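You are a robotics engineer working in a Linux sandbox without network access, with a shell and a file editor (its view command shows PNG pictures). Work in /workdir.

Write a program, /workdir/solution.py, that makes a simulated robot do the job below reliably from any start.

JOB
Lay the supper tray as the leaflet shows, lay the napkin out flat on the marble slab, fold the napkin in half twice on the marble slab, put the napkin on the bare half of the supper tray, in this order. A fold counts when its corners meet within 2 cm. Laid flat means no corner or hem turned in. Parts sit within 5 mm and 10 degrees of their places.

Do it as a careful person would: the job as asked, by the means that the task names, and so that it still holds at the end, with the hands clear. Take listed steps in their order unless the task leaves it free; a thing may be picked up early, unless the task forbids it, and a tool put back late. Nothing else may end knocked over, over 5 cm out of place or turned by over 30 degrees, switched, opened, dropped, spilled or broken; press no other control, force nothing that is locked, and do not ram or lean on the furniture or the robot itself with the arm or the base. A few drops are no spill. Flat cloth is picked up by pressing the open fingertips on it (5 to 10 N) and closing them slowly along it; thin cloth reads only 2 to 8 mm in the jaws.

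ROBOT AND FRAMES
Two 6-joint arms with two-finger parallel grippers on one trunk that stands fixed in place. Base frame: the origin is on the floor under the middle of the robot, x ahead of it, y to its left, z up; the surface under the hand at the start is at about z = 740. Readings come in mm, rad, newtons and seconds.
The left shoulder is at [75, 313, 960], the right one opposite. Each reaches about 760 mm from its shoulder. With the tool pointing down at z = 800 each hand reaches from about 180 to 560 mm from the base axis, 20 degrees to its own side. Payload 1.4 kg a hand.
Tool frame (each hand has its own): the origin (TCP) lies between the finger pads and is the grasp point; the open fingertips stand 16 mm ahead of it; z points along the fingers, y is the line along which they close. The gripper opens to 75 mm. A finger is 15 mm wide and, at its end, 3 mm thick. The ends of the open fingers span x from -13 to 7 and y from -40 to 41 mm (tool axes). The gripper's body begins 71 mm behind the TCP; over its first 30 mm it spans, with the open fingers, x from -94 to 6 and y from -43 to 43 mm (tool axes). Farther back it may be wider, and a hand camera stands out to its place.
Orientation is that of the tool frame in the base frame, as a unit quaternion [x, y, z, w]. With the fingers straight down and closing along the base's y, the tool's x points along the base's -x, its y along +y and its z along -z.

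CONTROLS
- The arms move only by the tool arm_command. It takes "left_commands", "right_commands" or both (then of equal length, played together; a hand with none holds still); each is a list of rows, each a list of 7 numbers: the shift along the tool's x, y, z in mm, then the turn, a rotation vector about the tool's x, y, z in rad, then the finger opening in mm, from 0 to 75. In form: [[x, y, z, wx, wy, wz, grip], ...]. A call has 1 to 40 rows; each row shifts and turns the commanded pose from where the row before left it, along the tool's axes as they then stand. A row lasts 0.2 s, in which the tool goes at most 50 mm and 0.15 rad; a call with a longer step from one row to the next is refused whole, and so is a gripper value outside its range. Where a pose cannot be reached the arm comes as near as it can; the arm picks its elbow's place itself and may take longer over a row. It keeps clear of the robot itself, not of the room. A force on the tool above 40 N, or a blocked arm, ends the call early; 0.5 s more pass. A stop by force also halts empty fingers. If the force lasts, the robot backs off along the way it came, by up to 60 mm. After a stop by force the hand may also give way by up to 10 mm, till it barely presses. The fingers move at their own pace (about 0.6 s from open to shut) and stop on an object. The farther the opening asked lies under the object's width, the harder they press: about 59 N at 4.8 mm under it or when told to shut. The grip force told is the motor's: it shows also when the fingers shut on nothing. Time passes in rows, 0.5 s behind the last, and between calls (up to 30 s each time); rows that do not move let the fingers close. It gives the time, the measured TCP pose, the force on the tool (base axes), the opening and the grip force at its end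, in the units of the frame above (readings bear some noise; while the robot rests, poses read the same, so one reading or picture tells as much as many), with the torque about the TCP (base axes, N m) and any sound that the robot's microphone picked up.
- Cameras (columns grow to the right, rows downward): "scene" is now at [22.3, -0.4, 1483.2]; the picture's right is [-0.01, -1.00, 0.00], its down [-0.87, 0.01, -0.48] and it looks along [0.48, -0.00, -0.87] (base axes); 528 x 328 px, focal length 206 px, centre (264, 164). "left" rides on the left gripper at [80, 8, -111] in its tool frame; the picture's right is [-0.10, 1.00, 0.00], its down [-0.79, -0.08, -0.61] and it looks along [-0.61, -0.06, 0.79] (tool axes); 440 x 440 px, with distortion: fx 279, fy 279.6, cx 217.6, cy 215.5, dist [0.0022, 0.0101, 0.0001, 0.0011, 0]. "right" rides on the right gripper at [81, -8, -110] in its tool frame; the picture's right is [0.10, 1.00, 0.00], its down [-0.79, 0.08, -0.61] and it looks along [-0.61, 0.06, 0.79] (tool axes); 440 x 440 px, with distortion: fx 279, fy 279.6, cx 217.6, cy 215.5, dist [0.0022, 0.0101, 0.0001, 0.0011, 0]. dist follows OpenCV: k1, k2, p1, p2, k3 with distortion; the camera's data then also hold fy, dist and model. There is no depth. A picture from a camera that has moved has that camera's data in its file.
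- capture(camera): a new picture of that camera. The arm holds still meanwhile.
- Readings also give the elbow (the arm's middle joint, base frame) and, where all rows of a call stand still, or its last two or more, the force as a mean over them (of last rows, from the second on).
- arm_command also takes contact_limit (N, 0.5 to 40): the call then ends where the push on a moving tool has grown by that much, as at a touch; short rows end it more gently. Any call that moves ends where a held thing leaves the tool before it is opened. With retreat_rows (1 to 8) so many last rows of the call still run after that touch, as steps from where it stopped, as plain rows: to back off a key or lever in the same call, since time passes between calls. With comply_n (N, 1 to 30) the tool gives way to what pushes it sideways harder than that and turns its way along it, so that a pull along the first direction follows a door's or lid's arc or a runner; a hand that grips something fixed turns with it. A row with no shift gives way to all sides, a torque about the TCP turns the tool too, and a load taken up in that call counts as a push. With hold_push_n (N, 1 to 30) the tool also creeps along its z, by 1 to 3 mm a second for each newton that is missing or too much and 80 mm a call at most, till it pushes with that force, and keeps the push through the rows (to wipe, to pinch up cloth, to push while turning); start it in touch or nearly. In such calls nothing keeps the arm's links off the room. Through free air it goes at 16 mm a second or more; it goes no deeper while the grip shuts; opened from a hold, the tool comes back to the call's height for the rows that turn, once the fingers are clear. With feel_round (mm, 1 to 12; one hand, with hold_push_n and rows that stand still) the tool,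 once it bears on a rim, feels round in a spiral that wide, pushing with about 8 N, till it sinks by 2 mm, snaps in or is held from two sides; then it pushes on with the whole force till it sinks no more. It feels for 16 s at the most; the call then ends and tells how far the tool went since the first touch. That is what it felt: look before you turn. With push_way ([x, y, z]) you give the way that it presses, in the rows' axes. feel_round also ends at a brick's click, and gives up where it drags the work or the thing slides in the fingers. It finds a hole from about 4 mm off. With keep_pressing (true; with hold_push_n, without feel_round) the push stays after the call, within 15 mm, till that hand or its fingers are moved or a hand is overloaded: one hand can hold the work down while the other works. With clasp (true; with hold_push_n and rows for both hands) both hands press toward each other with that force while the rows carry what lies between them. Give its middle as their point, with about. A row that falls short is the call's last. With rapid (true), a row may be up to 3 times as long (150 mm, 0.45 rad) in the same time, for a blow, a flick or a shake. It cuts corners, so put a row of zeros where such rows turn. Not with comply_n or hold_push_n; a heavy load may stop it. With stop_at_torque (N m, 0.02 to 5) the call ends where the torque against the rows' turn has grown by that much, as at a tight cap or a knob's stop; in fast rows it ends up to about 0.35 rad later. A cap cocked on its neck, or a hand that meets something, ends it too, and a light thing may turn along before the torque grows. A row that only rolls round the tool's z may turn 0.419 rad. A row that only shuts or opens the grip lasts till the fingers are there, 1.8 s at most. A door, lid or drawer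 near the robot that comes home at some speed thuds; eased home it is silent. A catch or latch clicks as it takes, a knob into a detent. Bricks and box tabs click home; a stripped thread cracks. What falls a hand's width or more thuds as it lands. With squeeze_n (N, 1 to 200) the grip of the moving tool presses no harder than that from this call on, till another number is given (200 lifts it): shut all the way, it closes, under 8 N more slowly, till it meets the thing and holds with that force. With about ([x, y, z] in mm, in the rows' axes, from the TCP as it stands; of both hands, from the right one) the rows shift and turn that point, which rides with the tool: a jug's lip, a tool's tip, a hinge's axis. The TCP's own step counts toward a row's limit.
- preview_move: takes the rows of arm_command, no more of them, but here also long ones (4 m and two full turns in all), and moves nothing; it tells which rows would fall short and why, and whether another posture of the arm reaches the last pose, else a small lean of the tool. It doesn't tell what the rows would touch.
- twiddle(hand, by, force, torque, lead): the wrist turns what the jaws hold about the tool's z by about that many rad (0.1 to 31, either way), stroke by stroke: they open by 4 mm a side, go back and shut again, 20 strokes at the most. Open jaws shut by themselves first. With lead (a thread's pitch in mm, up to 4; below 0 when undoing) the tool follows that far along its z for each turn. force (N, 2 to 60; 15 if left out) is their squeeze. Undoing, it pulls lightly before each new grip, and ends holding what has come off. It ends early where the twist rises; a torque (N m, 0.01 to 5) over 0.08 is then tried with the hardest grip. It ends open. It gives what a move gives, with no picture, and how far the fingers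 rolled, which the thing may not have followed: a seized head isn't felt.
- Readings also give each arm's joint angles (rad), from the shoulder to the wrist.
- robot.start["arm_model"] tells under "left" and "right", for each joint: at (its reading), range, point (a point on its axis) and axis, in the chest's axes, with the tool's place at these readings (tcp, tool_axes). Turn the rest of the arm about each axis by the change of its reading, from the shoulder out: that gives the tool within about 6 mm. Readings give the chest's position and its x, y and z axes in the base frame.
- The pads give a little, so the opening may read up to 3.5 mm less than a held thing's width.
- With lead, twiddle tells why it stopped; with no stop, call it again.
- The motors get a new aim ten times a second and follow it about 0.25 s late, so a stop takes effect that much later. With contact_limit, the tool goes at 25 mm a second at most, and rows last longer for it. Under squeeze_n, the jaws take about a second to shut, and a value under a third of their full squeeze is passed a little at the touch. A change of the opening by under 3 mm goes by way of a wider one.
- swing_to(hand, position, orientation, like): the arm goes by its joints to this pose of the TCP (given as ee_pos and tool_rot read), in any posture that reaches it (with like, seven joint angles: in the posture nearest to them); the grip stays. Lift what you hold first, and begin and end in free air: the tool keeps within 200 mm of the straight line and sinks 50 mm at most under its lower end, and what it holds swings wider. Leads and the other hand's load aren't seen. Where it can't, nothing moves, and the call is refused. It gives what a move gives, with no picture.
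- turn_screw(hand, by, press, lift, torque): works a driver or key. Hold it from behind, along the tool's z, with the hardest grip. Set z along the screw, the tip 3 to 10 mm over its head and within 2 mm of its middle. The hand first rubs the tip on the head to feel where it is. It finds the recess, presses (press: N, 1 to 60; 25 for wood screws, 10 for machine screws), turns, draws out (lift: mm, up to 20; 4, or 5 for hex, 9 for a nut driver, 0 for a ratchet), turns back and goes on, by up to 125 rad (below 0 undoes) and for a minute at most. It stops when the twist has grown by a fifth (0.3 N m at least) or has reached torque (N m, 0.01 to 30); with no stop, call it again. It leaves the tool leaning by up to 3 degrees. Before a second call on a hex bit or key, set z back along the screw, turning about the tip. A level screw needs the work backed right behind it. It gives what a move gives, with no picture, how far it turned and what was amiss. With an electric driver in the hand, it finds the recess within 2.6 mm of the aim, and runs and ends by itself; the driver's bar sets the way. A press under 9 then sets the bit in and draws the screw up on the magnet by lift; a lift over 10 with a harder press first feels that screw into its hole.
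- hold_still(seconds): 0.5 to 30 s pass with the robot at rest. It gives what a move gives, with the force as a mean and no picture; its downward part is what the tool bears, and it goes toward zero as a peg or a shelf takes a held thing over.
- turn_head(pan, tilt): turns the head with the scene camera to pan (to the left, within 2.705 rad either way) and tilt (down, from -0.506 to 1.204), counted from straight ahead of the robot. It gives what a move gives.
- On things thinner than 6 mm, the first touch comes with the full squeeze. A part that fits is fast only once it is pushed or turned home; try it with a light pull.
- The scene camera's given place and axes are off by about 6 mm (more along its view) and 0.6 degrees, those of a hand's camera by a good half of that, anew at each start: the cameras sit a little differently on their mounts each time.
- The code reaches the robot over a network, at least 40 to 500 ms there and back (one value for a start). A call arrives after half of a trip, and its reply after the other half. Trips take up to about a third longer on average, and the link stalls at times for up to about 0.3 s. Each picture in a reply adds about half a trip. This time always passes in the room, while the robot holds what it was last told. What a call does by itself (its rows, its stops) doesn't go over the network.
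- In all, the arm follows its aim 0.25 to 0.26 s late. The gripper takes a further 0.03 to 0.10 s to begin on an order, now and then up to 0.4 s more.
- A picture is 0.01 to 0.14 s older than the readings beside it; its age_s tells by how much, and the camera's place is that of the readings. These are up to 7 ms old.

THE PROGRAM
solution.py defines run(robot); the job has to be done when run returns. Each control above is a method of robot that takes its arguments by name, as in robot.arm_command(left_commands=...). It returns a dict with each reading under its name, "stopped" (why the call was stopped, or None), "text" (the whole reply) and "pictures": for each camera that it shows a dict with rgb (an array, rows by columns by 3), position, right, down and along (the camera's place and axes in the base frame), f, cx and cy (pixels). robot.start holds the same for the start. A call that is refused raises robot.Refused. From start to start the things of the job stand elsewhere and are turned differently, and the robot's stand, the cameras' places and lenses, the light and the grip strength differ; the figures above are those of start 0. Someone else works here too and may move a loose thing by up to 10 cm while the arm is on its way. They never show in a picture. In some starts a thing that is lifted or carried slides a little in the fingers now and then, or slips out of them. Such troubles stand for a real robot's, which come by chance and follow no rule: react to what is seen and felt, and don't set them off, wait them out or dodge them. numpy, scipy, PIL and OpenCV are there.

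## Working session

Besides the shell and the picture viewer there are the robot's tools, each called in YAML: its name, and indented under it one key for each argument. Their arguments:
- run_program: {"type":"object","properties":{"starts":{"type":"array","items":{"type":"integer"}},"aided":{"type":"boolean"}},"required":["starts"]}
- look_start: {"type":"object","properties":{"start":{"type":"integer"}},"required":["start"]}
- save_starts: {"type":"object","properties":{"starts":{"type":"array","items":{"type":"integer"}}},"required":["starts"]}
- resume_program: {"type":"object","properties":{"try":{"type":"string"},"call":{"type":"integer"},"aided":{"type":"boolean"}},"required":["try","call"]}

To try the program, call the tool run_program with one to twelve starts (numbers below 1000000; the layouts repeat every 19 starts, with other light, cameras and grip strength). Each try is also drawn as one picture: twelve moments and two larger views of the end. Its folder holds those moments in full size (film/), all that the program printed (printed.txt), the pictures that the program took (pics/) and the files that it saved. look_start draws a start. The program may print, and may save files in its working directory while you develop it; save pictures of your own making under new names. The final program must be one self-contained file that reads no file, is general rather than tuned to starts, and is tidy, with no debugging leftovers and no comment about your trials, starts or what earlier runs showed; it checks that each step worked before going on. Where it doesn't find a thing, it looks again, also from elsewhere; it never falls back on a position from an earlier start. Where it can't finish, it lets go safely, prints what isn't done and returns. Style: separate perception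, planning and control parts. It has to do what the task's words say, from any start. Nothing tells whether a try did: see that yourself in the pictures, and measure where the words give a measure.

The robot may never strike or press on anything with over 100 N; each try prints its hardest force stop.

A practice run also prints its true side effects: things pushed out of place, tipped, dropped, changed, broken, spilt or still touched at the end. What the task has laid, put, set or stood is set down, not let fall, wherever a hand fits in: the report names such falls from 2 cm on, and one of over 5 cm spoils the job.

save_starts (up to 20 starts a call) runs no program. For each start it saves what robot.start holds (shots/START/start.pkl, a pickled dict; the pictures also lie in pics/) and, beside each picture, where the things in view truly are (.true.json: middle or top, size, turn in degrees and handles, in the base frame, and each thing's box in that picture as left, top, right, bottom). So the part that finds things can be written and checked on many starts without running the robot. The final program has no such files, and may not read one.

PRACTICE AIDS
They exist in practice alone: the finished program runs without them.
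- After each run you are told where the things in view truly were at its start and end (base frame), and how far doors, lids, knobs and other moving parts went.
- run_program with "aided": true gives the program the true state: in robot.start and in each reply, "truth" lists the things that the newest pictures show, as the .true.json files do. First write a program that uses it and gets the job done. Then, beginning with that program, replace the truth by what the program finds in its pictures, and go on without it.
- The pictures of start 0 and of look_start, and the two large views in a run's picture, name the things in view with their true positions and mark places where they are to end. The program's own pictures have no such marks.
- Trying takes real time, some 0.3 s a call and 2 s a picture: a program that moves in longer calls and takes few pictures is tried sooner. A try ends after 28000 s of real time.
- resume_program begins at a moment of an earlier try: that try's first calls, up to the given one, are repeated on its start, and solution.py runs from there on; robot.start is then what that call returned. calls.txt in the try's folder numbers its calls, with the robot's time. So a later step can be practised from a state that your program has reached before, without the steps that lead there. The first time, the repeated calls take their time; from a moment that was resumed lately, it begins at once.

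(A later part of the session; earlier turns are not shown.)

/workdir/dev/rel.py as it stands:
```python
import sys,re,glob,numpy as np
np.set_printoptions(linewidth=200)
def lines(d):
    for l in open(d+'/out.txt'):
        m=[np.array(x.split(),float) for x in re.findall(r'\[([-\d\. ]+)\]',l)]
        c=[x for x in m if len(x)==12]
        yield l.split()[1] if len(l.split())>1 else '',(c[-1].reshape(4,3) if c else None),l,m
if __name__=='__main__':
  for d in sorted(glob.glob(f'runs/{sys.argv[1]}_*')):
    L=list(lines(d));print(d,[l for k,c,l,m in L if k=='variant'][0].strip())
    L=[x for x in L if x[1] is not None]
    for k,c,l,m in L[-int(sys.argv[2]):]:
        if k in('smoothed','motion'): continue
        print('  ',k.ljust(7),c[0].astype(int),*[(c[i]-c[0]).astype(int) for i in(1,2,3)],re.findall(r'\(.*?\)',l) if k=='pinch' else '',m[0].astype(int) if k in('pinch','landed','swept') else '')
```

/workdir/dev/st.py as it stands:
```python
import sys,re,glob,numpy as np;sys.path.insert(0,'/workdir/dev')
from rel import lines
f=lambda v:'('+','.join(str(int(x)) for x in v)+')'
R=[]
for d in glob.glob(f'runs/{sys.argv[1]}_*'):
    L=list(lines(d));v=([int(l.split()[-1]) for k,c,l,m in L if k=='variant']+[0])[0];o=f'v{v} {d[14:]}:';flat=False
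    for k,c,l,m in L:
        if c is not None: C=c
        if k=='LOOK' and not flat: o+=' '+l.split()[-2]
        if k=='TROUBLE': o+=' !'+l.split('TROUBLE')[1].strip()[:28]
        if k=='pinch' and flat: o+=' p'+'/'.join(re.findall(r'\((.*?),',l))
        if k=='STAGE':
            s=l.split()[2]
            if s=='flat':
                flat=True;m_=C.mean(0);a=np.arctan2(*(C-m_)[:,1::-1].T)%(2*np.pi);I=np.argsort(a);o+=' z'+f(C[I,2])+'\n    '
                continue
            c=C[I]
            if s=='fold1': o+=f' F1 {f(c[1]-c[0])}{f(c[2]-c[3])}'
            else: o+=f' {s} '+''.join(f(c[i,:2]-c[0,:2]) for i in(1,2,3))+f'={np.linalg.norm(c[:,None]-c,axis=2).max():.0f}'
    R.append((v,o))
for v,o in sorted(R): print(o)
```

run_program:
  starts: [211,212,216,217,230,231,235,236,254,255,273,274]
  aided: true

```text
start 211: the program ran to its end; ended at 469 s after 205 calls; force stops 0; side effects: none; picture: runs/044_start211/film.png
truly, at the start (base frame, mm): pudding cup middle [500.0, 589.0, 767.0], turned 71.0 degrees; cream bottle middle [296.0, 707.0, 790.0], turned -2.0 degrees; cinnamon shaker middle [398.0, 712.0, 769.0], turned -132.0 degrees; pudding spoon middle [220.0, 666.0, 765.0], turned -108.0 degrees; napkin middle [332.0, 313.0, 758.0], its own corners [[353.0, 391.0, 741.0], [363.0, 266.0, 741.0], [297.0, 211.0, 741.0], [220.0, 359.0, 741.0]], 32% lying open; marble slab top [365.0, 330.0, 740.0], turned -90.0 degrees; bare half of the supper tray top [286.0, 0.0, 748.0], turned -90.0 degrees; supper tray middle [350.0, 0.0, 752.0], turned -90.0 degrees; serving board middle [309.0, 633.0, 750.0], turned -108.0 degrees
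truly, at the end (base frame, mm): pudding cup middle [500.0, 589.0, 767.0], turned 71.0 degrees; cream bottle middle [296.0, 707.0, 790.0], turned -2.0 degrees; cinnamon shaker middle [398.0, 712.0, 769.0], turned -132.0 degrees; pudding spoon middle [220.0, 666.0, 765.0], turned -108.0 degrees; napkin middle [286.0, 14.0, 753.0], its own corners [[348.0, 87.0, 749.0], [339.0, 89.0, 749.0], [351.0, 89.0, 751.0], [342.0, 74.0, 752.0]], 25% lying open; marble slab top [365.0, 330.0, 740.0], turned -90.0 degrees; bare half of the supper tray top [286.0, 0.0, 748.0], turned -90.0 degrees
truly, parts that move: left lid clip turns from 0 (shut) to 70 (open) degrees: 70 at the start, 70 to 70 on the way, 70 at the end; little cooker dial turns from 0 (shut) to 180 (open) degrees: 0 at the start, 0 to 0 on the way, 0 at the end
real time 1082 cpu 23 MB 472

start 212: the program ran to its end; ended at 376 s after 165 calls; force stops 0; side effects: none; picture: runs/044_start212/film.png
truly, at the start (base frame, mm): pudding cup middle [571.0, 608.0, 767.0], turned 56.0 degrees; cream bottle middle [408.0, 746.0, 759.0], turned -171.0 degrees; cinnamon shaker middle [337.0, 726.0, 755.0], turned 12.0 degrees; pudding spoon middle [305.0, 595.0, 765.0], turned -79.0 degrees; napkin middle [382.0, 313.0, 758.0], its own corners [[403.0, 391.0, 741.0], [413.0, 266.0, 741.0], [347.0, 211.0, 741.0], [270.0, 359.0, 741.0]], 32% lying open; marble slab top [415.0, 330.0, 740.0], turned -90.0 degrees; bare half of the supper tray top [336.0, 0.0, 748.0], turned -90.0 degrees; supper tray middle [400.0, 0.0, 752.0], turned -90.0 degrees; serving board middle [399.0, 609.0, 750.0], turned -79.0 degrees
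truly, at the end (base frame, mm): pudding cup middle [571.0, 608.0, 767.0], turned 56.0 degrees; cream bottle middle [408.0, 746.0, 759.0], turned -171.0 degrees; cinnamon shaker middle [337.0, 726.0, 755.0], turned 12.0 degrees; pudding spoon middle [305.0, 595.0, 765.0], turned -79.0 degrees; napkin middle [365.0, 285.0, 744.0], its own corners [[428.0, 419.0, 748.0], [351.0, 421.0, 748.0], [457.0, 176.0, 745.0], [419.0, 143.0, 752.0]], 46% lying open; marble slab top [415.0, 330.0, 740.0], turned -90.0 degrees; bare half of the supper tray top [336.0, 0.0, 748.0], turned -90.0 degrees; left lid clip middle [435.0, -510.0, 833.0], turned to 70.0 degrees (shut 0.0, open 70.0); coaster middle [325.0, -395.0, 743.0], turned -90.0 degrees; daisy pitcher middle [475.0, -398.0, 800.0], turned -90.0 degrees; little cooker dial middle [333.0, -620.0, 777.0], turned to 0.0 degrees (shut 0.0, open 180.0); little crock middle [435.0, -620.0, 811.0], turned -90.0 degrees; little slow cooker middle [407.0, -620.0, 788.0], turned -90.0 degrees; supper tray leaflet middle [726.0, 229.0, 873.0], turned -80.0 degrees; supper tray middle [400.0, 0.0, 752.0], turned -90.0 degrees; serving board middle [399.0, 609.0, 750.0], turned -79.0 degrees
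truly, parts that move: left lid clip turns from 0 (shut) to 70 (open) degrees: 70 at the start, 70 to 70 on the way, 70 at the end; right lid clip turns from 0 (shut) to 70 (open) degrees: 70 at the start, 70 to 70 on the way, 70 at the end; little cooker dial turns from 0 (shut) to 180 (open) degrees: 0 at the start, 0 to 0 on the way, 0 at the end
CRASH Trouble('NOT FOLDED')
real time 705 cpu 18 MB 444

start 216: the program ran to its end; ended at 534 s after 225 calls; force stops 0; side effects: none; picture: runs/044_start216/film.png
truly, at the start (base frame, mm): pudding cup middle [439.0, 497.0, 777.0], turned -133.0 degrees; cream bottle middle [298.0, 679.0, 780.0], turned -99.0 degrees; cinnamon shaker middle [463.0, 595.0, 779.0], turned 175.0 degrees; pudding spoon middle [234.0, 567.0, 765.0], turned -93.0 degrees; napkin middle [332.0, 263.0, 758.0], its own corners [[353.0, 341.0, 741.0], [363.0, 216.0, 741.0], [297.0, 161.0, 741.0], [220.0, 309.0, 741.0]], 32% lying open; marble slab top [365.0, 280.0, 740.0], turned -90.0 degrees; bare half of the supper tray top [286.0, -50.0, 748.0], turned -90.0 degrees; supper tray middle [350.0, -50.0, 752.0], turned -90.0 degrees; serving board middle [329.0, 559.0, 750.0], turned -93.0 degrees
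truly, at the end (base frame, mm): pudding cup middle [515.0, 497.0, 768.0], turned -91.0 degrees; cream bottle middle [298.0, 679.0, 780.0], turned -99.0 degrees; cinnamon shaker middle [464.0, 596.0, 779.0], turned 175.0 degrees; pudding spoon middle [234.0, 567.0, 765.0], turned -93.0 degrees; napkin middle [293.0, -52.0, 753.0], its own corners [[367.0, 20.0, 750.0], [355.0, 22.0, 749.0], [342.0, 33.0, 749.0], [358.0, 6.0, 750.0]], 26% lying open; marble slab top [365.0, 280.0, 740.0], turned -90.0 degrees; bare half of the supper tray top [286.0, -50.0, 748.0], turned -90.0 degrees
truly, parts that move: left lid clip turns from 0 (shut) to 70 (open) degrees: 70 at the start, 70 to 70 on the way, 70 at the end; little cooker dial turns from 0 (shut) to 180 (open) degrees: 0 at the start, 0 to 0 on the way, 0 at the end
real time 1048 cpu 24 MB 483

start 217: the program ran to its end; ended at 506 s after 207 calls; force stops 0; side effects: none; picture: runs/044_start217/film.png
truly, at the start (base frame, mm): pudding cup middle [359.0, 544.0, 767.0], turned 29.0 degrees; cinnamon shaker middle [448.0, 401.0, 779.0], turned -92.0 degrees; pudding spoon middle [257.0, 385.0, 765.0], turned -85.0 degrees; napkin middle [332.0, 113.0, 758.0], its own corners [[353.0, 191.0, 741.0], [363.0, 66.0, 741.0], [297.0, 11.0, 741.0], [220.0, 159.0, 741.0]], 32% lying open; marble slab top [365.0, 130.0, 740.0], turned -90.0 degrees; bare half of the supper tray top [286.0, -200.0, 748.0], turned -90.0 degrees; serving board middle [352.0, 391.0, 750.0], turned -85.0 degrees; supper tray middle [350.0, -200.0, 752.0], turned -90.0 degrees
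truly, at the end (base frame, mm): pudding cup middle [359.0, 544.0, 767.0], turned 29.0 degrees; cream bottle middle [171.0, 486.0, 780.0], turned -166.0 degrees; cinnamon shaker middle [448.0, 401.0, 779.0], turned -92.0 degrees; pudding spoon middle [257.0, 385.0, 765.0], turned -85.0 degrees; napkin middle [281.0, -197.0, 752.0], its own corners [[344.0, -121.0, 749.0], [347.0, -122.0, 750.0], [346.0, -125.0, 758.0], [343.0, -130.0, 756.0]], 25% lying open; marble slab top [365.0, 130.0, 740.0], turned -90.0 degrees; bare half of the supper tray top [286.0, -200.0, 748.0], turned -90.0 degrees
truly, parts that move: left lid clip turns from 0 (shut) to 70 (open) degrees: 70 at the start, 70 to 70 on the way, 70 at the end
real time 992 cpu 23 MB 480

start 230: the program ran to its end; ended at 494 s after 212 calls; force stops 0; side effects: none; picture: runs/044_start230/film.png
truly, at the start (base frame, mm): pudding cup middle [499.0, 589.0, 767.0], turned 72.0 degrees; cream bottle middle [296.0, 707.0, 790.0], turned -2.0 degrees; cinnamon shaker middle [398.0, 713.0, 769.0], turned -132.0 degrees; pudding spoon middle [219.0, 666.0, 765.0], turned -108.0 degrees; napkin middle [332.0, 313.0, 758.0], its own corners [[353.0, 391.0, 741.0], [363.0, 266.0, 741.0], [296.0, 211.0, 741.0], [219.0, 359.0, 741.0]], 32% lying open; marble slab top [365.0, 330.0, 740.0], turned -90.0 degrees; bare half of the supper tray top [286.0, 0.0, 748.0], turned -90.0 degrees; supper tray middle [350.0, 0.0, 752.0], turned -90.0 degrees; serving board middle [309.0, 633.0, 750.0], turned -108.0 degrees
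truly, at the end (base frame, mm): pudding cup middle [499.0, 589.0, 767.0], turned 72.0 degrees; cream bottle middle [296.0, 707.0, 790.0], turned -2.0 degrees; cinnamon shaker middle [398.0, 713.0, 769.0], turned -132.0 degrees; pudding spoon middle [219.0, 666.0, 765.0], turned -108.0 degrees; napkin middle [288.0, 9.0, 752.0], its own corners [[344.0, 88.0, 749.0], [335.0, 94.0, 750.0], [344.0, 89.0, 749.0], [341.0, 86.0, 753.0]], 25% lying open; marble slab top [365.0, 330.0, 740.0], turned -90.0 degrees; bare half of the supper tray top [286.0, 0.0, 748.0], turned -90.0 degrees
truly, parts that move: left lid clip turns from 0 (shut) to 70 (open) degrees: 70 at the start, 70 to 70 on the way, 70 at the end; little cooker dial turns from 0 (shut) to 180 (open) degrees: 0 at the start, 0 to 0 on the way, 0 at the end
real time 1048 cpu 24 MB 476

start 231: the program ran to its end; ended at 424 s after 191 calls; force stops 0; side effects: none; picture: runs/044_start231/film.png
truly, at the start (base frame, mm): pudding cup middle [571.0, 608.0, 767.0], turned 56.0 degrees; cream bottle middle [408.0, 746.0, 759.0], turned -171.0 degrees; cinnamon shaker middle [337.0, 726.0, 755.0], turned 12.0 degrees; pudding spoon middle [305.0, 595.0, 765.0], turned -79.0 degrees; napkin middle [382.0, 313.0, 758.0], its own corners [[403.0, 391.0, 741.0], [413.0, 266.0, 741.0], [347.0, 211.0, 741.0], [270.0, 359.0, 741.0]], 32% lying open; marble slab top [415.0, 330.0, 740.0], turned -90.0 degrees; bare half of the supper tray top [336.0, 0.0, 748.0], turned -90.0 degrees; supper tray middle [400.0, 0.0, 752.0], turned -90.0 degrees; serving board middle [399.0, 609.0, 750.0], turned -79.0 degrees
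truly, at the end (base frame, mm): pudding cup middle [571.0, 608.0, 767.0], turned 56.0 degrees; cream bottle middle [408.0, 746.0, 759.0], turned -171.0 degrees; cinnamon shaker middle [337.0, 726.0, 755.0], turned 12.0 degrees; pudding spoon middle [305.0, 595.0, 765.0], turned -79.0 degrees; napkin middle [337.0, 21.0, 752.0], its own corners [[389.0, 103.0, 749.0], [390.0, 106.0, 750.0], [383.0, 106.0, 751.0], [387.0, 98.0, 751.0]], 25% lying open; marble slab top [415.0, 330.0, 740.0], turned -90.0 degrees; bare half of the supper tray top [336.0, 0.0, 748.0], turned -90.0 degrees
truly, parts that move: left lid clip turns from 0 (shut) to 70 (open) degrees: 70 at the start, 70 to 70 on the way, 70 at the end; right lid clip turns from 0 (shut) to 70 (open) degrees: 70 at the start, 70 to 70 on the way, 70 at the end; little cooker dial turns from 0 (shut) to 180 (open) degrees: 0 at the start, 0 to 0 on the way, 0 at the end
real time 889 cpu 22 MB 457

start 235: the program ran to its end; ended at 481 s after 210 calls; force stops 0; side effects: none; picture: runs/044_start235/film.png
truly, at the start (base frame, mm): pudding cup middle [439.0, 498.0, 777.0], turned -133.0 degrees; cream bottle middle [298.0, 679.0, 780.0], turned -99.0 degrees; cinnamon shaker middle [463.0, 596.0, 779.0], turned 175.0 degrees; pudding spoon middle [234.0, 567.0, 765.0], turned -92.0 degrees; napkin middle [332.0, 263.0, 758.0], its own corners [[353.0, 341.0, 741.0], [363.0, 216.0, 741.0], [296.0, 161.0, 741.0], [219.0, 309.0, 741.0]], 32% lying open; marble slab top [365.0, 280.0, 740.0], turned -90.0 degrees; bare half of the supper tray top [286.0, -50.0, 748.0], turned -90.0 degrees; supper tray middle [350.0, -50.0, 752.0], turned -90.0 degrees; serving board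 middle [328.0, 559.0, 750.0], turned -92.0 degrees
truly, at the end (base frame, mm): pudding cup middle [515.0, 493.0, 767.0], turned -91.0 degrees; cream bottle middle [298.0, 679.0, 780.0], turned -99.0 degrees; cinnamon shaker middle [463.0, 596.0, 779.0], turned 175.0 degrees; pudding spoon middle [234.0, 567.0, 765.0], turned -92.0 degrees; napkin middle [294.0, -52.0, 752.0], its own corners [[367.0, 11.0, 749.0], [363.0, 17.0, 749.0], [363.0, 20.0, 752.0], [358.0, 14.0, 767.0]], 26% lying open; marble slab top [365.0, 280.0, 740.0], turned -90.0 degrees; bare half of the supper tray top [286.0, -50.0, 748.0], turned -90.0 degrees
truly, parts that move: left lid clip turns from 0 (shut) to 70 (open) degrees: 70 at the start, 70 to 70 on the way, 70 at the end; little cooker dial turns from 0 (shut) to 180 (open) degrees: 0 at the start, 0 to 0 on the way, 0 at the end
real time 975 cpu 22 MB 460

start 236: the program ran to its end; ended at 496 s after 205 calls; force stops 0; side effects: none; picture: runs/044_start236/film.png
truly, at the start (base frame, mm): pudding cup middle [359.0, 544.0, 767.0], turned 29.0 degrees; cream bottle middle [171.0, 486.0, 780.0], turned -167.0 degrees; cinnamon shaker middle [448.0, 400.0, 779.0], turned -92.0 degrees; pudding spoon middle [258.0, 385.0, 765.0], turned -85.0 degrees; napkin middle [332.0, 113.0, 758.0], its own corners [[353.0, 191.0, 741.0], [363.0, 66.0, 741.0], [297.0, 11.0, 741.0], [220.0, 159.0, 741.0]], 32% lying open; marble slab top [365.0, 130.0, 740.0], turned -90.0 degrees; bare half of the supper tray top [286.0, -200.0, 748.0], turned -90.0 degrees; supper tray middle [350.0, -200.0, 752.0], turned -90.0 degrees; serving board middle [352.0, 391.0, 750.0], turned -85.0 degrees
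truly, at the end (base frame, mm): cinnamon shaker middle [448.0, 400.0, 779.0], turned -93.0 degrees; pudding spoon middle [258.0, 385.0, 765.0], turned -85.0 degrees; napkin middle [283.0, -200.0, 752.0], its own corners [[356.0, -126.0, 749.0], [339.0, -118.0, 749.0], [334.0, -116.0, 749.0], [335.0, -123.0, 753.0]], 26% lying open; marble slab top [365.0, 130.0, 740.0], turned -90.0 degrees; bare half of the supper tray top [286.0, -200.0, 748.0], turned -90.0 degrees
truly, parts that move: left lid clip turns from 0 (shut) to 70 (open) degrees: 70 at the start, 70 to 70 on the way, 70 at the end
real time 1076 cpu 23 MB 486

start 254: the program ran to its end; ended at 478 s after 200 calls; force stops 0; side effects: none; picture: runs/044_start254/film.png
truly, at the start (base frame, mm): pudding cup middle [439.0, 497.0, 777.0], turned -133.0 degrees; cream bottle middle [298.0, 679.0, 780.0], turned -99.0 degrees; cinnamon shaker middle [463.0, 595.0, 779.0], turned 175.0 degrees; pudding spoon middle [234.0, 567.0, 765.0], turned -93.0 degrees; napkin middle [332.0, 263.0, 758.0], its own corners [[353.0, 341.0, 741.0], [363.0, 216.0, 741.0], [297.0, 161.0, 741.0], [220.0, 309.0, 741.0]], 32% lying open; marble slab top [365.0, 280.0, 740.0], turned -90.0 degrees; bare half of the supper tray top [286.0, -50.0, 748.0], turned -90.0 degrees; supper tray middle [350.0, -50.0, 752.0], turned -90.0 degrees; serving board middle [329.0, 559.0, 750.0], turned -93.0 degrees
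truly, at the end (base frame, mm): pudding cup middle [515.0, 497.0, 768.0], turned -92.0 degrees; cream bottle middle [298.0, 679.0, 780.0], turned -99.0 degrees; cinnamon shaker middle [499.0, 604.0, 755.0], turned 91.0 degrees; pudding spoon middle [234.0, 567.0, 765.0], turned -92.0 degrees; napkin middle [297.0, -52.0, 753.0], its own corners [[368.0, 11.0, 749.0], [364.0, 19.0, 749.0], [368.0, 16.0, 749.0], [369.0, 13.0, 751.0]], 24% lying open; marble slab top [365.0, 280.0, 740.0], turned -90.0 degrees; bare half of the supper tray top [286.0, -50.0, 748.0], turned -90.0 degrees
truly, parts that move: left lid clip turns from 0 (shut) to 70 (open) degrees: 70 at the start, 70 to 70 on the way, 70 at the end; little cooker dial turns from 0 (shut) to 180 (open) degrees: 0 at the start, 0 to 0 on the way, 0 at the end
real time 1070 cpu 23 MB 464

start 255: the program ran to its end; ended at 547 s after 228 calls; force stops 1, the hardest at 40 N; side effects: none; picture: runs/044_start255/film.png
truly, at the start (base frame, mm): pudding cup middle [359.0, 544.0, 767.0], turned 29.0 degrees; cream bottle middle [171.0, 486.0, 780.0], turned -167.0 degrees; cinnamon shaker middle [448.0, 400.0, 779.0], turned -92.0 degrees; pudding spoon middle [258.0, 385.0, 765.0], turned -85.0 degrees; napkin middle [332.0, 113.0, 758.0], its own corners [[353.0, 191.0, 741.0], [363.0, 66.0, 741.0], [297.0, 11.0, 741.0], [220.0, 159.0, 741.0]], 32% lying open; marble slab top [365.0, 130.0, 740.0], turned -90.0 degrees; bare half of the supper tray top [286.0, -200.0, 748.0], turned -90.0 degrees; supper tray middle [350.0, -200.0, 752.0], turned -90.0 degrees; serving board middle [352.0, 391.0, 750.0], turned -85.0 degrees
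truly, at the end (base frame, mm): pudding cup middle [359.0, 544.0, 767.0], turned 29.0 degrees; cream bottle middle [171.0, 486.0, 780.0], turned -167.0 degrees; pudding spoon middle [258.0, 385.0, 765.0], turned -85.0 degrees; napkin middle [280.0, -213.0, 752.0], its own corners [[351.0, -135.0, 750.0], [356.0, -148.0, 749.0], [354.0, -145.0, 749.0], [360.0, -181.0, 749.0]], 27% lying open; marble slab top [365.0, 130.0, 740.0], turned -90.0 degrees; bare half of the supper tray top [286.0, -200.0, 748.0], turned -90.0 degrees
truly, parts that move: left lid clip turns from 0 (shut) to 70 (open) degrees: 70 at the start, 70 to 70 on the way, 70 at the end
real time 1084 cpu 24 MB 480

start 273: the program ran to its end; ended at 498 s after 204 calls; force stops 0; side effects: none; picture: runs/044_start273/film.png
truly, at the start (base frame, mm): pudding cup middle [439.0, 498.0, 777.0], turned -133.0 degrees; cream bottle middle [298.0, 679.0, 780.0], turned -99.0 degrees; cinnamon shaker middle [463.0, 596.0, 779.0], turned 175.0 degrees; pudding spoon middle [234.0, 567.0, 765.0], turned -92.0 degrees; napkin middle [332.0, 263.0, 758.0], its own corners [[353.0, 341.0, 741.0], [363.0, 216.0, 741.0], [296.0, 161.0, 741.0], [219.0, 309.0, 741.0]], 32% lying open; marble slab top [365.0, 280.0, 740.0], turned -90.0 degrees; bare half of the supper tray top [286.0, -50.0, 748.0], turned -90.0 degrees; supper tray middle [350.0, -50.0, 752.0], turned -90.0 degrees; serving board middle [328.0, 559.0, 750.0], turned -92.0 degrees
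truly, at the end (base frame, mm): pudding cup middle [477.0, 500.0, 773.0], turned -121.0 degrees; cream bottle middle [298.0, 679.0, 780.0], turned -99.0 degrees; cinnamon shaker middle [463.0, 596.0, 779.0], turned 173.0 degrees; pudding spoon middle [234.0, 567.0, 765.0], turned -92.0 degrees; napkin middle [291.0, -38.0, 753.0], its own corners [[350.0, 41.0, 749.0], [347.0, 46.0, 749.0], [349.0, 41.0, 759.0], [346.0, 25.0, 754.0]], 25% lying open; marble slab top [365.0, 280.0, 740.0], turned -90.0 degrees; bare half of the supper tray top [286.0, -50.0, 748.0], turned -90.0 degrees
truly, parts that move: left lid clip turns from 0 (shut) to 70 (open) degrees: 70 at the start, 70 to 70 on the way, 70 at the end; right lid clip turns from 0 (shut) to 70 (open) degrees: 70 at the start, 70 to 70 on the way, 70 at the end; little cooker dial turns from 0 (shut) to 180 (open) degrees: 0 at the start, 0 to 0 on the way, 0 at the end
real time 1064 cpu 22 MB 469

start 274: the program ran to its end; ended at 439 s after 191 calls; force stops 0; side effects: none; picture: runs/044_start274/film.png
truly, at the start (base frame, mm): pudding cup middle [359.0, 544.0, 767.0], turned 29.0 degrees; cream bottle middle [171.0, 486.0, 780.0], turned -166.0 degrees; cinnamon shaker middle [448.0, 401.0, 779.0], turned -92.0 degrees; pudding spoon middle [257.0, 385.0, 765.0], turned -85.0 degrees; napkin middle [332.0, 113.0, 758.0], its own corners [[353.0, 191.0, 741.0], [363.0, 66.0, 741.0], [297.0, 11.0, 741.0], [220.0, 159.0, 741.0]], 32% lying open; marble slab top [365.0, 130.0, 740.0], turned -90.0 degrees; bare half of the supper tray top [286.0, -200.0, 748.0], turned -90.0 degrees; supper tray middle [350.0, -200.0, 752.0], turned -90.0 degrees; serving board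 middle [352.0, 391.0, 750.0], turned -85.0 degrees
truly, at the end (base frame, mm): cinnamon shaker middle [448.0, 401.0, 779.0], turned -92.0 degrees; pudding spoon middle [257.0, 385.0, 765.0], turned -85.0 degrees; napkin middle [285.0, -196.0, 752.0], its own corners [[349.0, -120.0, 749.0], [349.0, -118.0, 750.0], [345.0, -117.0, 751.0], [342.0, -126.0, 752.0]], 25% lying open; marble slab top [365.0, 130.0, 740.0], turned -90.0 degrees; bare half of the supper tray top [286.0, -200.0, 748.0], turned -90.0 degrees
truly, parts that move: left lid clip turns from 0 (shut) to 70 (open) degrees: 70 at the start, 70 to 70 on the way, 70 at the end
real time 957 cpu 22 MB 478
```

```bash
cd /workdir; python3 dev/st.py 044; python3 dev/f1.py 044 1;python3 dev/f1.py 044 2
```

```text
v0 236: 0.32 0.4 0.87 0.93 0.94 z(5,15,4,13)
     p1.7/1.7 F1 (-14,11,-1)(7,4,3) p3.1 fold2 (-14,11)(-20,15)(-25,8)=28 ironed (-14,12)(-18,15)(-20,12)=24 p2.4 tray (-17,8)(-22,10)(-21,3)=24
v1 255: 0.32 0.43 0.78 0.88 0.88 0.94 z(3,18,1,10)
     p1.9/1.6 F1 (5,-5,0)(-3,-1,8) p1.9 fold2 (4,-12)(4,-7)(11,-38)=40 ironed (5,-13)(8,-6)(14,-39)=41 p2.6 tray (5,-13)(3,-10)(9,-46)=47
v2 254: 0.32 0.42 0.95 0.97 0.97 z(1,17,1,10)
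     p1.9/1.7 F1 (-4,13,0)(3,6,8) p3.1 fold2 (-3,10)(-1,7)(-2,3)=10 ironed (-3,10)(0,8)(0,5)=10 p2.2 tray (-4,8)(0,5)(1,2)=9
v3 274: 0.32 0.45 0.83 0.97 z(2,16,1,11)
     p1.6/1.8 F1 (2,1,0)(7,2,9) p3.8 fold2 (2,1)(-2,4)(-10,-4)=16 ironed (2,1)(-1,5)(-5,1)=8 p2.0 tray (0,2)(-4,3)(-7,-6)=11
v4 211: 0.32 0.38 0.93 0.96 z(18,15,2,17)
     p1.8/1.7 F1 (-10,5,1)(7,6,1) p2.7 fold2 (-9,3)(-2,2)(-21,-16)=27 ironed (-10,4)(1,1)(-18,-19)=28 p3.5 tray (-9,2)(3,2)(-6,-13)=18
v5 273: 0.32 0.41 0.86 0.96 0.96 z(5,13,2,14)
     p1.5/1.8 F1 (-1,4,0)(11,3,4) p3.0 fold2 (-1,6)(-1,0)(-16,-2)=23 ironed (0,6)(1,2)(-7,2)=11 p2.1 tray (-3,5)(-1,0)(-4,-16)=22
v6 235: 0.32 0.43 0.86 0.94 z(11,15,17,10)
     p1.7/2.0 F1 (-6,11,0)(9,1,8) p7.0 !the cloth is wedged between  p3.8 fold2 (-6,8)(-9,10)(-30,5)=34 ironed (-5,8)(-7,13)(-12,6)=22 p2.8 tray (-4,6)(-4,9)(-9,3)=20
v7 212: 0.32 0.42 0.87 0.9 0.95 z(10,15,12,19)
     p1.5/1.5 F1 (-77,2,0)(38,33,-7)
v8 217: 0.32 0.42 0.86 0.94 0.95 z(6,15,1,15)
     p1.6/1.8 F1 (4,-2,0)(11,5,3) p2.9 fold2 (4,-2)(0,-10)(-11,-7)=24 ironed (3,-2)(1,-2)(-4,-3)=11 p1.8 tray (3,-1)(2,-4)(-1,-9)=11
v9 216: 0.32 0.41 0.92 0.87 0.94 z(5,15,5,17)
     p1.5/1.8 F1 (-12,8,-2)(4,3,3) p9.8 !the cloth is wedged between  p2.2 fold2 (-11,4)(-22,11)(-14,-10)=25 ironed (-11,3)(-19,14)(-9,-9)=25 p2.5 tray (-12,2)(-25,13)(-9,-14)=31
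v10 230: 0.32 0.39 0.94 0.96 0.97 z(2,16,1,16)
     p1.5/1.8 F1 (-9,12,0)(-2,11,11) p2.5 fold2 (-9,9)(-4,9)(-13,3)=16 ironed (-9,10)(2,9)(-3,3)=13 p2.2 tray (-9,6)(0,1)(-3,-2)=11
v11 231: 0.32 0.42 0.91 0.96 z(9,15,1,21)
     p1.5/1.8 F1 (2,4,1)(-2,1,3) p2.7 fold2 (3,3)(-5,9)(-13,-2)=17 ironed (3,3)(-4,9)(-2,4)=10 p2.0 tray (1,3)(-6,3)(-2,-5)=9
v0 236L 1.7,-88,0 p(0,13,18) w(-1,5) w(-1,3) tip(-32,-2,14) l(-33,13,31) o(-12,11,-3) r(-12,11,-3)b(0,1) s(-15,9,-1)
v1 255L 1.9,-88,5 p(2,5,27) w(-2,8) w(0,7) tip(-26,-9,14) l(-25,-5,40) o(6,-4,0) r(6,-4,0)b(0,0) s(5,-5,0)
v2 254L 1.9,93,0 p(-1,11,22) w(-1,4) w(0,3) tip(-29,1,17) l(-29,9,37) o(-3,13,0) r(-3,13,0)b(0,1) s(-4,13,0)
v3 274L 1.6,-88,5 p(-1,8,18) w(-3,10) w(-2,7) tip(-30,-5,17) l(-30,2,34) o(-1,2,0) r(-1,2,0)b(0,1) s(2,1,0)
v4 211L 1.8,93,0 p(5,8,16) w(1,0) w(0,0) tip(-31,-2,11) l(-27,4,25) o(-8,5,1) r(-8,5,1)b(0,1) s(-10,5,1)
v5 273L 1.5,93,0 p(-1,11,17) w(2,-2) w(3,-1) tip(-21,-2,13) l(-22,7,28) o(0,5,1) r(0,5,1)b(1,1) s(-1,4,0)
v6 235L 1.7,90,0 p(1,16,18) w(2,0) w(-1,2) tip(-29,1,7) l(-29,15,24) o(-5,14,-1) r(-5,13,-1)b(0,1) s(-7,11,0)
v7 212L 1.5,88,0 p(0,9,22) w(3,4) w(2,3) tip(-26,-9,11) l(-25,-1,32) o(-2,-25,14) r(-76,-4,1)b(-1,-2) s(-77,-3,0)
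v8 217L 1.6,-87,0 p(1,4,22) w(0,3) w(2,2) tip(-26,-2,12) l(-26,1,33) o(5,0,-1) r(5,0,-1)b(0,-2) s(4,-2,0)
v9 216L 1.5,86,0 p(1,16,15) w(0,2) w(0,2) tip(-31,-6,13) l(-30,8,27) o(-13,9,-3) r(-13,9,-3)b(1,0) s(-13,7,-2)
v10 230L 1.5,99,0 p(2,10,17) w(2,1) w(3,4) tip(-28,11,17) l(-25,18,32) o(-5,17,1) r(-5,17,1)b(0,0) s(-8,13,0)
v11 231L 1.5,90,0 p(-1,12,20) w(0,4) w(3,6) tip(-27,-7,10) l(-26,3,29) o(3,3,1) r(3,3,1)b(1,2) s(2,4,1)
v0 236R 1.7,88,15 p(6,-25,14) w(1,0) w(1,-2) tip(-31,22,3) l(-24,-4,15) o(2,4,4) r(2,4,4)b(3,-2) s(6,5,3)
v1 255R 1.6,94,9 p(-11,-22,27) w(0,-3) w(-1,-3) tip(-32,22,8) l(-45,0,33) o(-9,1,24) r(-1,-3,10)b(1,0) s(-3,-1,8)
v2 254R 1.7,91,34 p(0,-23,1) w(0,-1) w(1,1) tip(-31,21,5) l(-31,-2,6) o(-14,8,9) r(-14,8,9)b(-1,-1) s(3,6,8)
v3 274R 1.8,89,5 p(-6,-17,-7) w(4,1) w(3,0) tip(-28,26,6) l(-31,9,-5) o(-2,2,13) r(-2,2,13)b(2,0) s(7,3,9)
v4 211R 1.7,92,40 p(-9,-15,4) w(-4,-13) w(-2,-2) tip(-32,17,-2) l(-41,-1,1) o(-33,-8,11) r(-1,1,10)b(5,-12) s(7,6,1)
v5 273R 1.8,91,39 p(3,-16,15) w(0,-13) w(-4,-7) tip(-29,21,5) l(-25,7,19) o(-6,7,18) r(-6,7,18)b(0,-1) s(11,4,4)
v6 235R 2.0,90,34 p(4,-23,5) w(-3,-9) w(-1,-5) tip(-26,18,10) l(-22,-3,14) o(5,6,13) r(5,3,12)b(4,-3) s(9,2,8)
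v7 212R 1.5,88,35 p(1,-21,3) w(-1,-8) w(0,3) tip(-16,19,2) l(-4,6,-7) o(-1,0,-8) r(-1,1,-7)b(0,0) s(36,35,-7)
v8 217R 1.8,91,15 p(-7,-20,7) w(-4,-9) w(-3,-7) tip(-34,32,6) l(-31,11,18) o(-33,11,16) r(-6,13,18)b(0,-1) s(11,5,3)
v9 216R 1.8,94,29 p(5,-23,1) w(-2,-6) w(0,-1) tip(-29,18,4) l(-27,-5,4) o(-4,2,6) r(-4,2,6)b(2,-3) s(4,3,3)
v10 230R 1.8,97,44 p(5,-30,-1) w(2,-5) w(5,1) tip(-30,28,0) l(-29,-1,4) o(-10,8,6) r(-10,8,6)b(6,-2) s(-1,11,11)
v11 231R 1.8,91,34 p(3,-17,-1) w(0,-6) w(-3,2) tip(-23,7,-7) l(-19,-13,-10) o(-14,-3,2) r(-14,-3,2)b(6,-4) s(-2,1,3)
v0 236L 3.1,-7,0 p(55,-20,10) w(-5,-3) w(-4,0) tip(-79,-29,15) l(-23,-31,36)(-15,-23,37) o(-26,4,11) r(-26,4,11)(-22,12,-1)b(0,0) s(-22,9,4)(-20,12,-1)
v1 255L 1.9,-2,0 p(66,-17,5) w(3,10) w(-2,1) tip(-59,-36,17) l(11,-39,10)(5,-33,40) o(13,-37,-1) r(13,-37,-1)(4,-7,1)b(0,0) s(16,-38,-1)(8,-6,-1)
v2 254L 3.1,-1,0 p(47,-20,15) w(0,-5) w(1,-1) tip(-59,-28,27) l(-14,-30,59)(-2,-21,55) o(-2,3,5) r(-2,3,5)(-1,7,0)b(0,0) s(0,5,1)(0,8,0)
v3 274L 3.8,-3,0 p(53,-21,14) w(-3,-4) w(0,-2) tip(-67,-35,27) l(-10,-41,37)(3,-34,43) o(-10,-5,9) r(-10,-5,9)(-2,4,7)b(0,0) s(-5,0,3)(-2,5,2)
v4 211L 2.7,-4,0 p(49,2,24) w(-1,0) w(-2,3) tip(-66,-30,18) l(-26,-21,14)(-16,-5,29) o(-21,-18,3) r(-20,-18,3)(-2,2,3)b(0,0) s(-17,-20,3)(1,1,2)
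v5 273L 3.0,-1,0 p(41,-14,12) w(-2,-1) w(-1,1) tip(-60,-32,18) l(-21,-36,44)(-3,-31,45) o(-16,-4,15) r(-16,-4,15)(-1,0,15)b(0,0) s(-7,1,8)(1,2,7)
v6 235L 3.8,0,0 p(40,-6,1) w(0,0) w(-1,0) tip(-66,-40,25) l(-29,-43,42)(-14,-28,54) o(-30,0,16) r(-30,0,16)(-11,8,13)b(0,0) s(-13,4,18)(-9,12,4)
v8 217L 2.9,-9,0 p(44,-24,8) w(-2,-5) w(-1,-1) tip(-59,-34,18) l(-15,-43,35)(3,-35,28) o(-10,-8,18) r(-10,-8,18)(1,-10,16)b(0,0) s(-4,-3,8)(1,-2,7)
v9 216L 2.2,-11,0 p(46,-20,14) w(1,-3) w(1,0) tip(-69,-35,17) l(-24,-41,37)(-21,-10,33) o(-12,-12,11) r(-12,-12,10)(-24,7,-1)b(0,0) s(-7,-10,0)(-21,11,-1)
v10 230L 2.5,2,0 p(44,-28,13) w(2,-4) w(1,0) tip(-66,-23,25) l(-29,-36,50)(-11,-14,53) o(-13,4,9) r(-13,4,9)(-4,9,0)b(-1,1) s(-3,3,4)(2,9,0)
v11 231L 2.7,-6,0 p(51,-17,9) w(0,-2) w(1,-2) tip(-64,-33,24) l(-13,-46,34)(-2,-33,40) o(-13,-3,5) r(-13,-3,5)(-6,8,2)b(0,0) s(-2,4,1)(-5,9,1)
```

```bash
cd /workdir; ls; ls dev; cat b.sh; wc -l dev/p*.py
```

```text
__pycache__
b.sh
dev
mont.py
pics
runs
shots
solution.py
start0
tab.py
tmp
ba.py
bundle.py
cache.py
devlog.py
ed.py
f1.py
fake.py
fake2.py
fit.py
fit2.py
fl.py
g.sh
kin0.py
lag.py
land.py
lays.py
lg.py
ov.py
oz.py
p0_geometry.py
p1_views.py
p2_things.py
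p3_napkin.py
p4_planning.py
p5_a_itemplan.py
p5_clothplan.py
p6_control.py
p7_hands.py
p8_items.py
p9_cloth.py
p9z_job.py
pv.py
pz.py
reg.py
reg2.py
rel.py
resid.py
sets.py
st.py
stiff.py
stops.py
sv.py
t_even.py
t_find.py
t_hold.py
t_items.py
t_mot.py
t_mot2.py
t_plan.py
t_plan2.py
t_prof.py
t_seat.py
t_table.py
t_top.py
t_top2.py
t_top3.py
t_tray.py
t_tray2.py
t_ver.py
vw.py
wp.py
x_base.py
x_cal.py
x_close.py
x_cloth.py
x_clothlib.py
x_f2.py
x_full.py
x_items.py
x_lib2.py
x_meas.py
x_pin.py
x_prev.py
cd /workdir/dev; cat p[0-9]*.py x_base.py "$@" devlog.py > ../solution.py; python3 -m py_compile ../solution.py; date
rm -rf /workdir/tmp/lock*
   284 dev/p0_geometry.py
   271 dev/p1_views.py
   325 dev/p2_things.py
   199 dev/p3_napkin.py
   127 dev/p4_planning.py
    89 dev/p5_a_itemplan.py
   104 dev/p5_clothplan.py
   178 dev/p6_control.py
   170 dev/p7_hands.py
   229 dev/p8_items.py
   286 dev/p9_cloth.py
    50 dev/p9z_job.py
    14 dev/pv.py
    21 dev/pz.py
  2347 total
```

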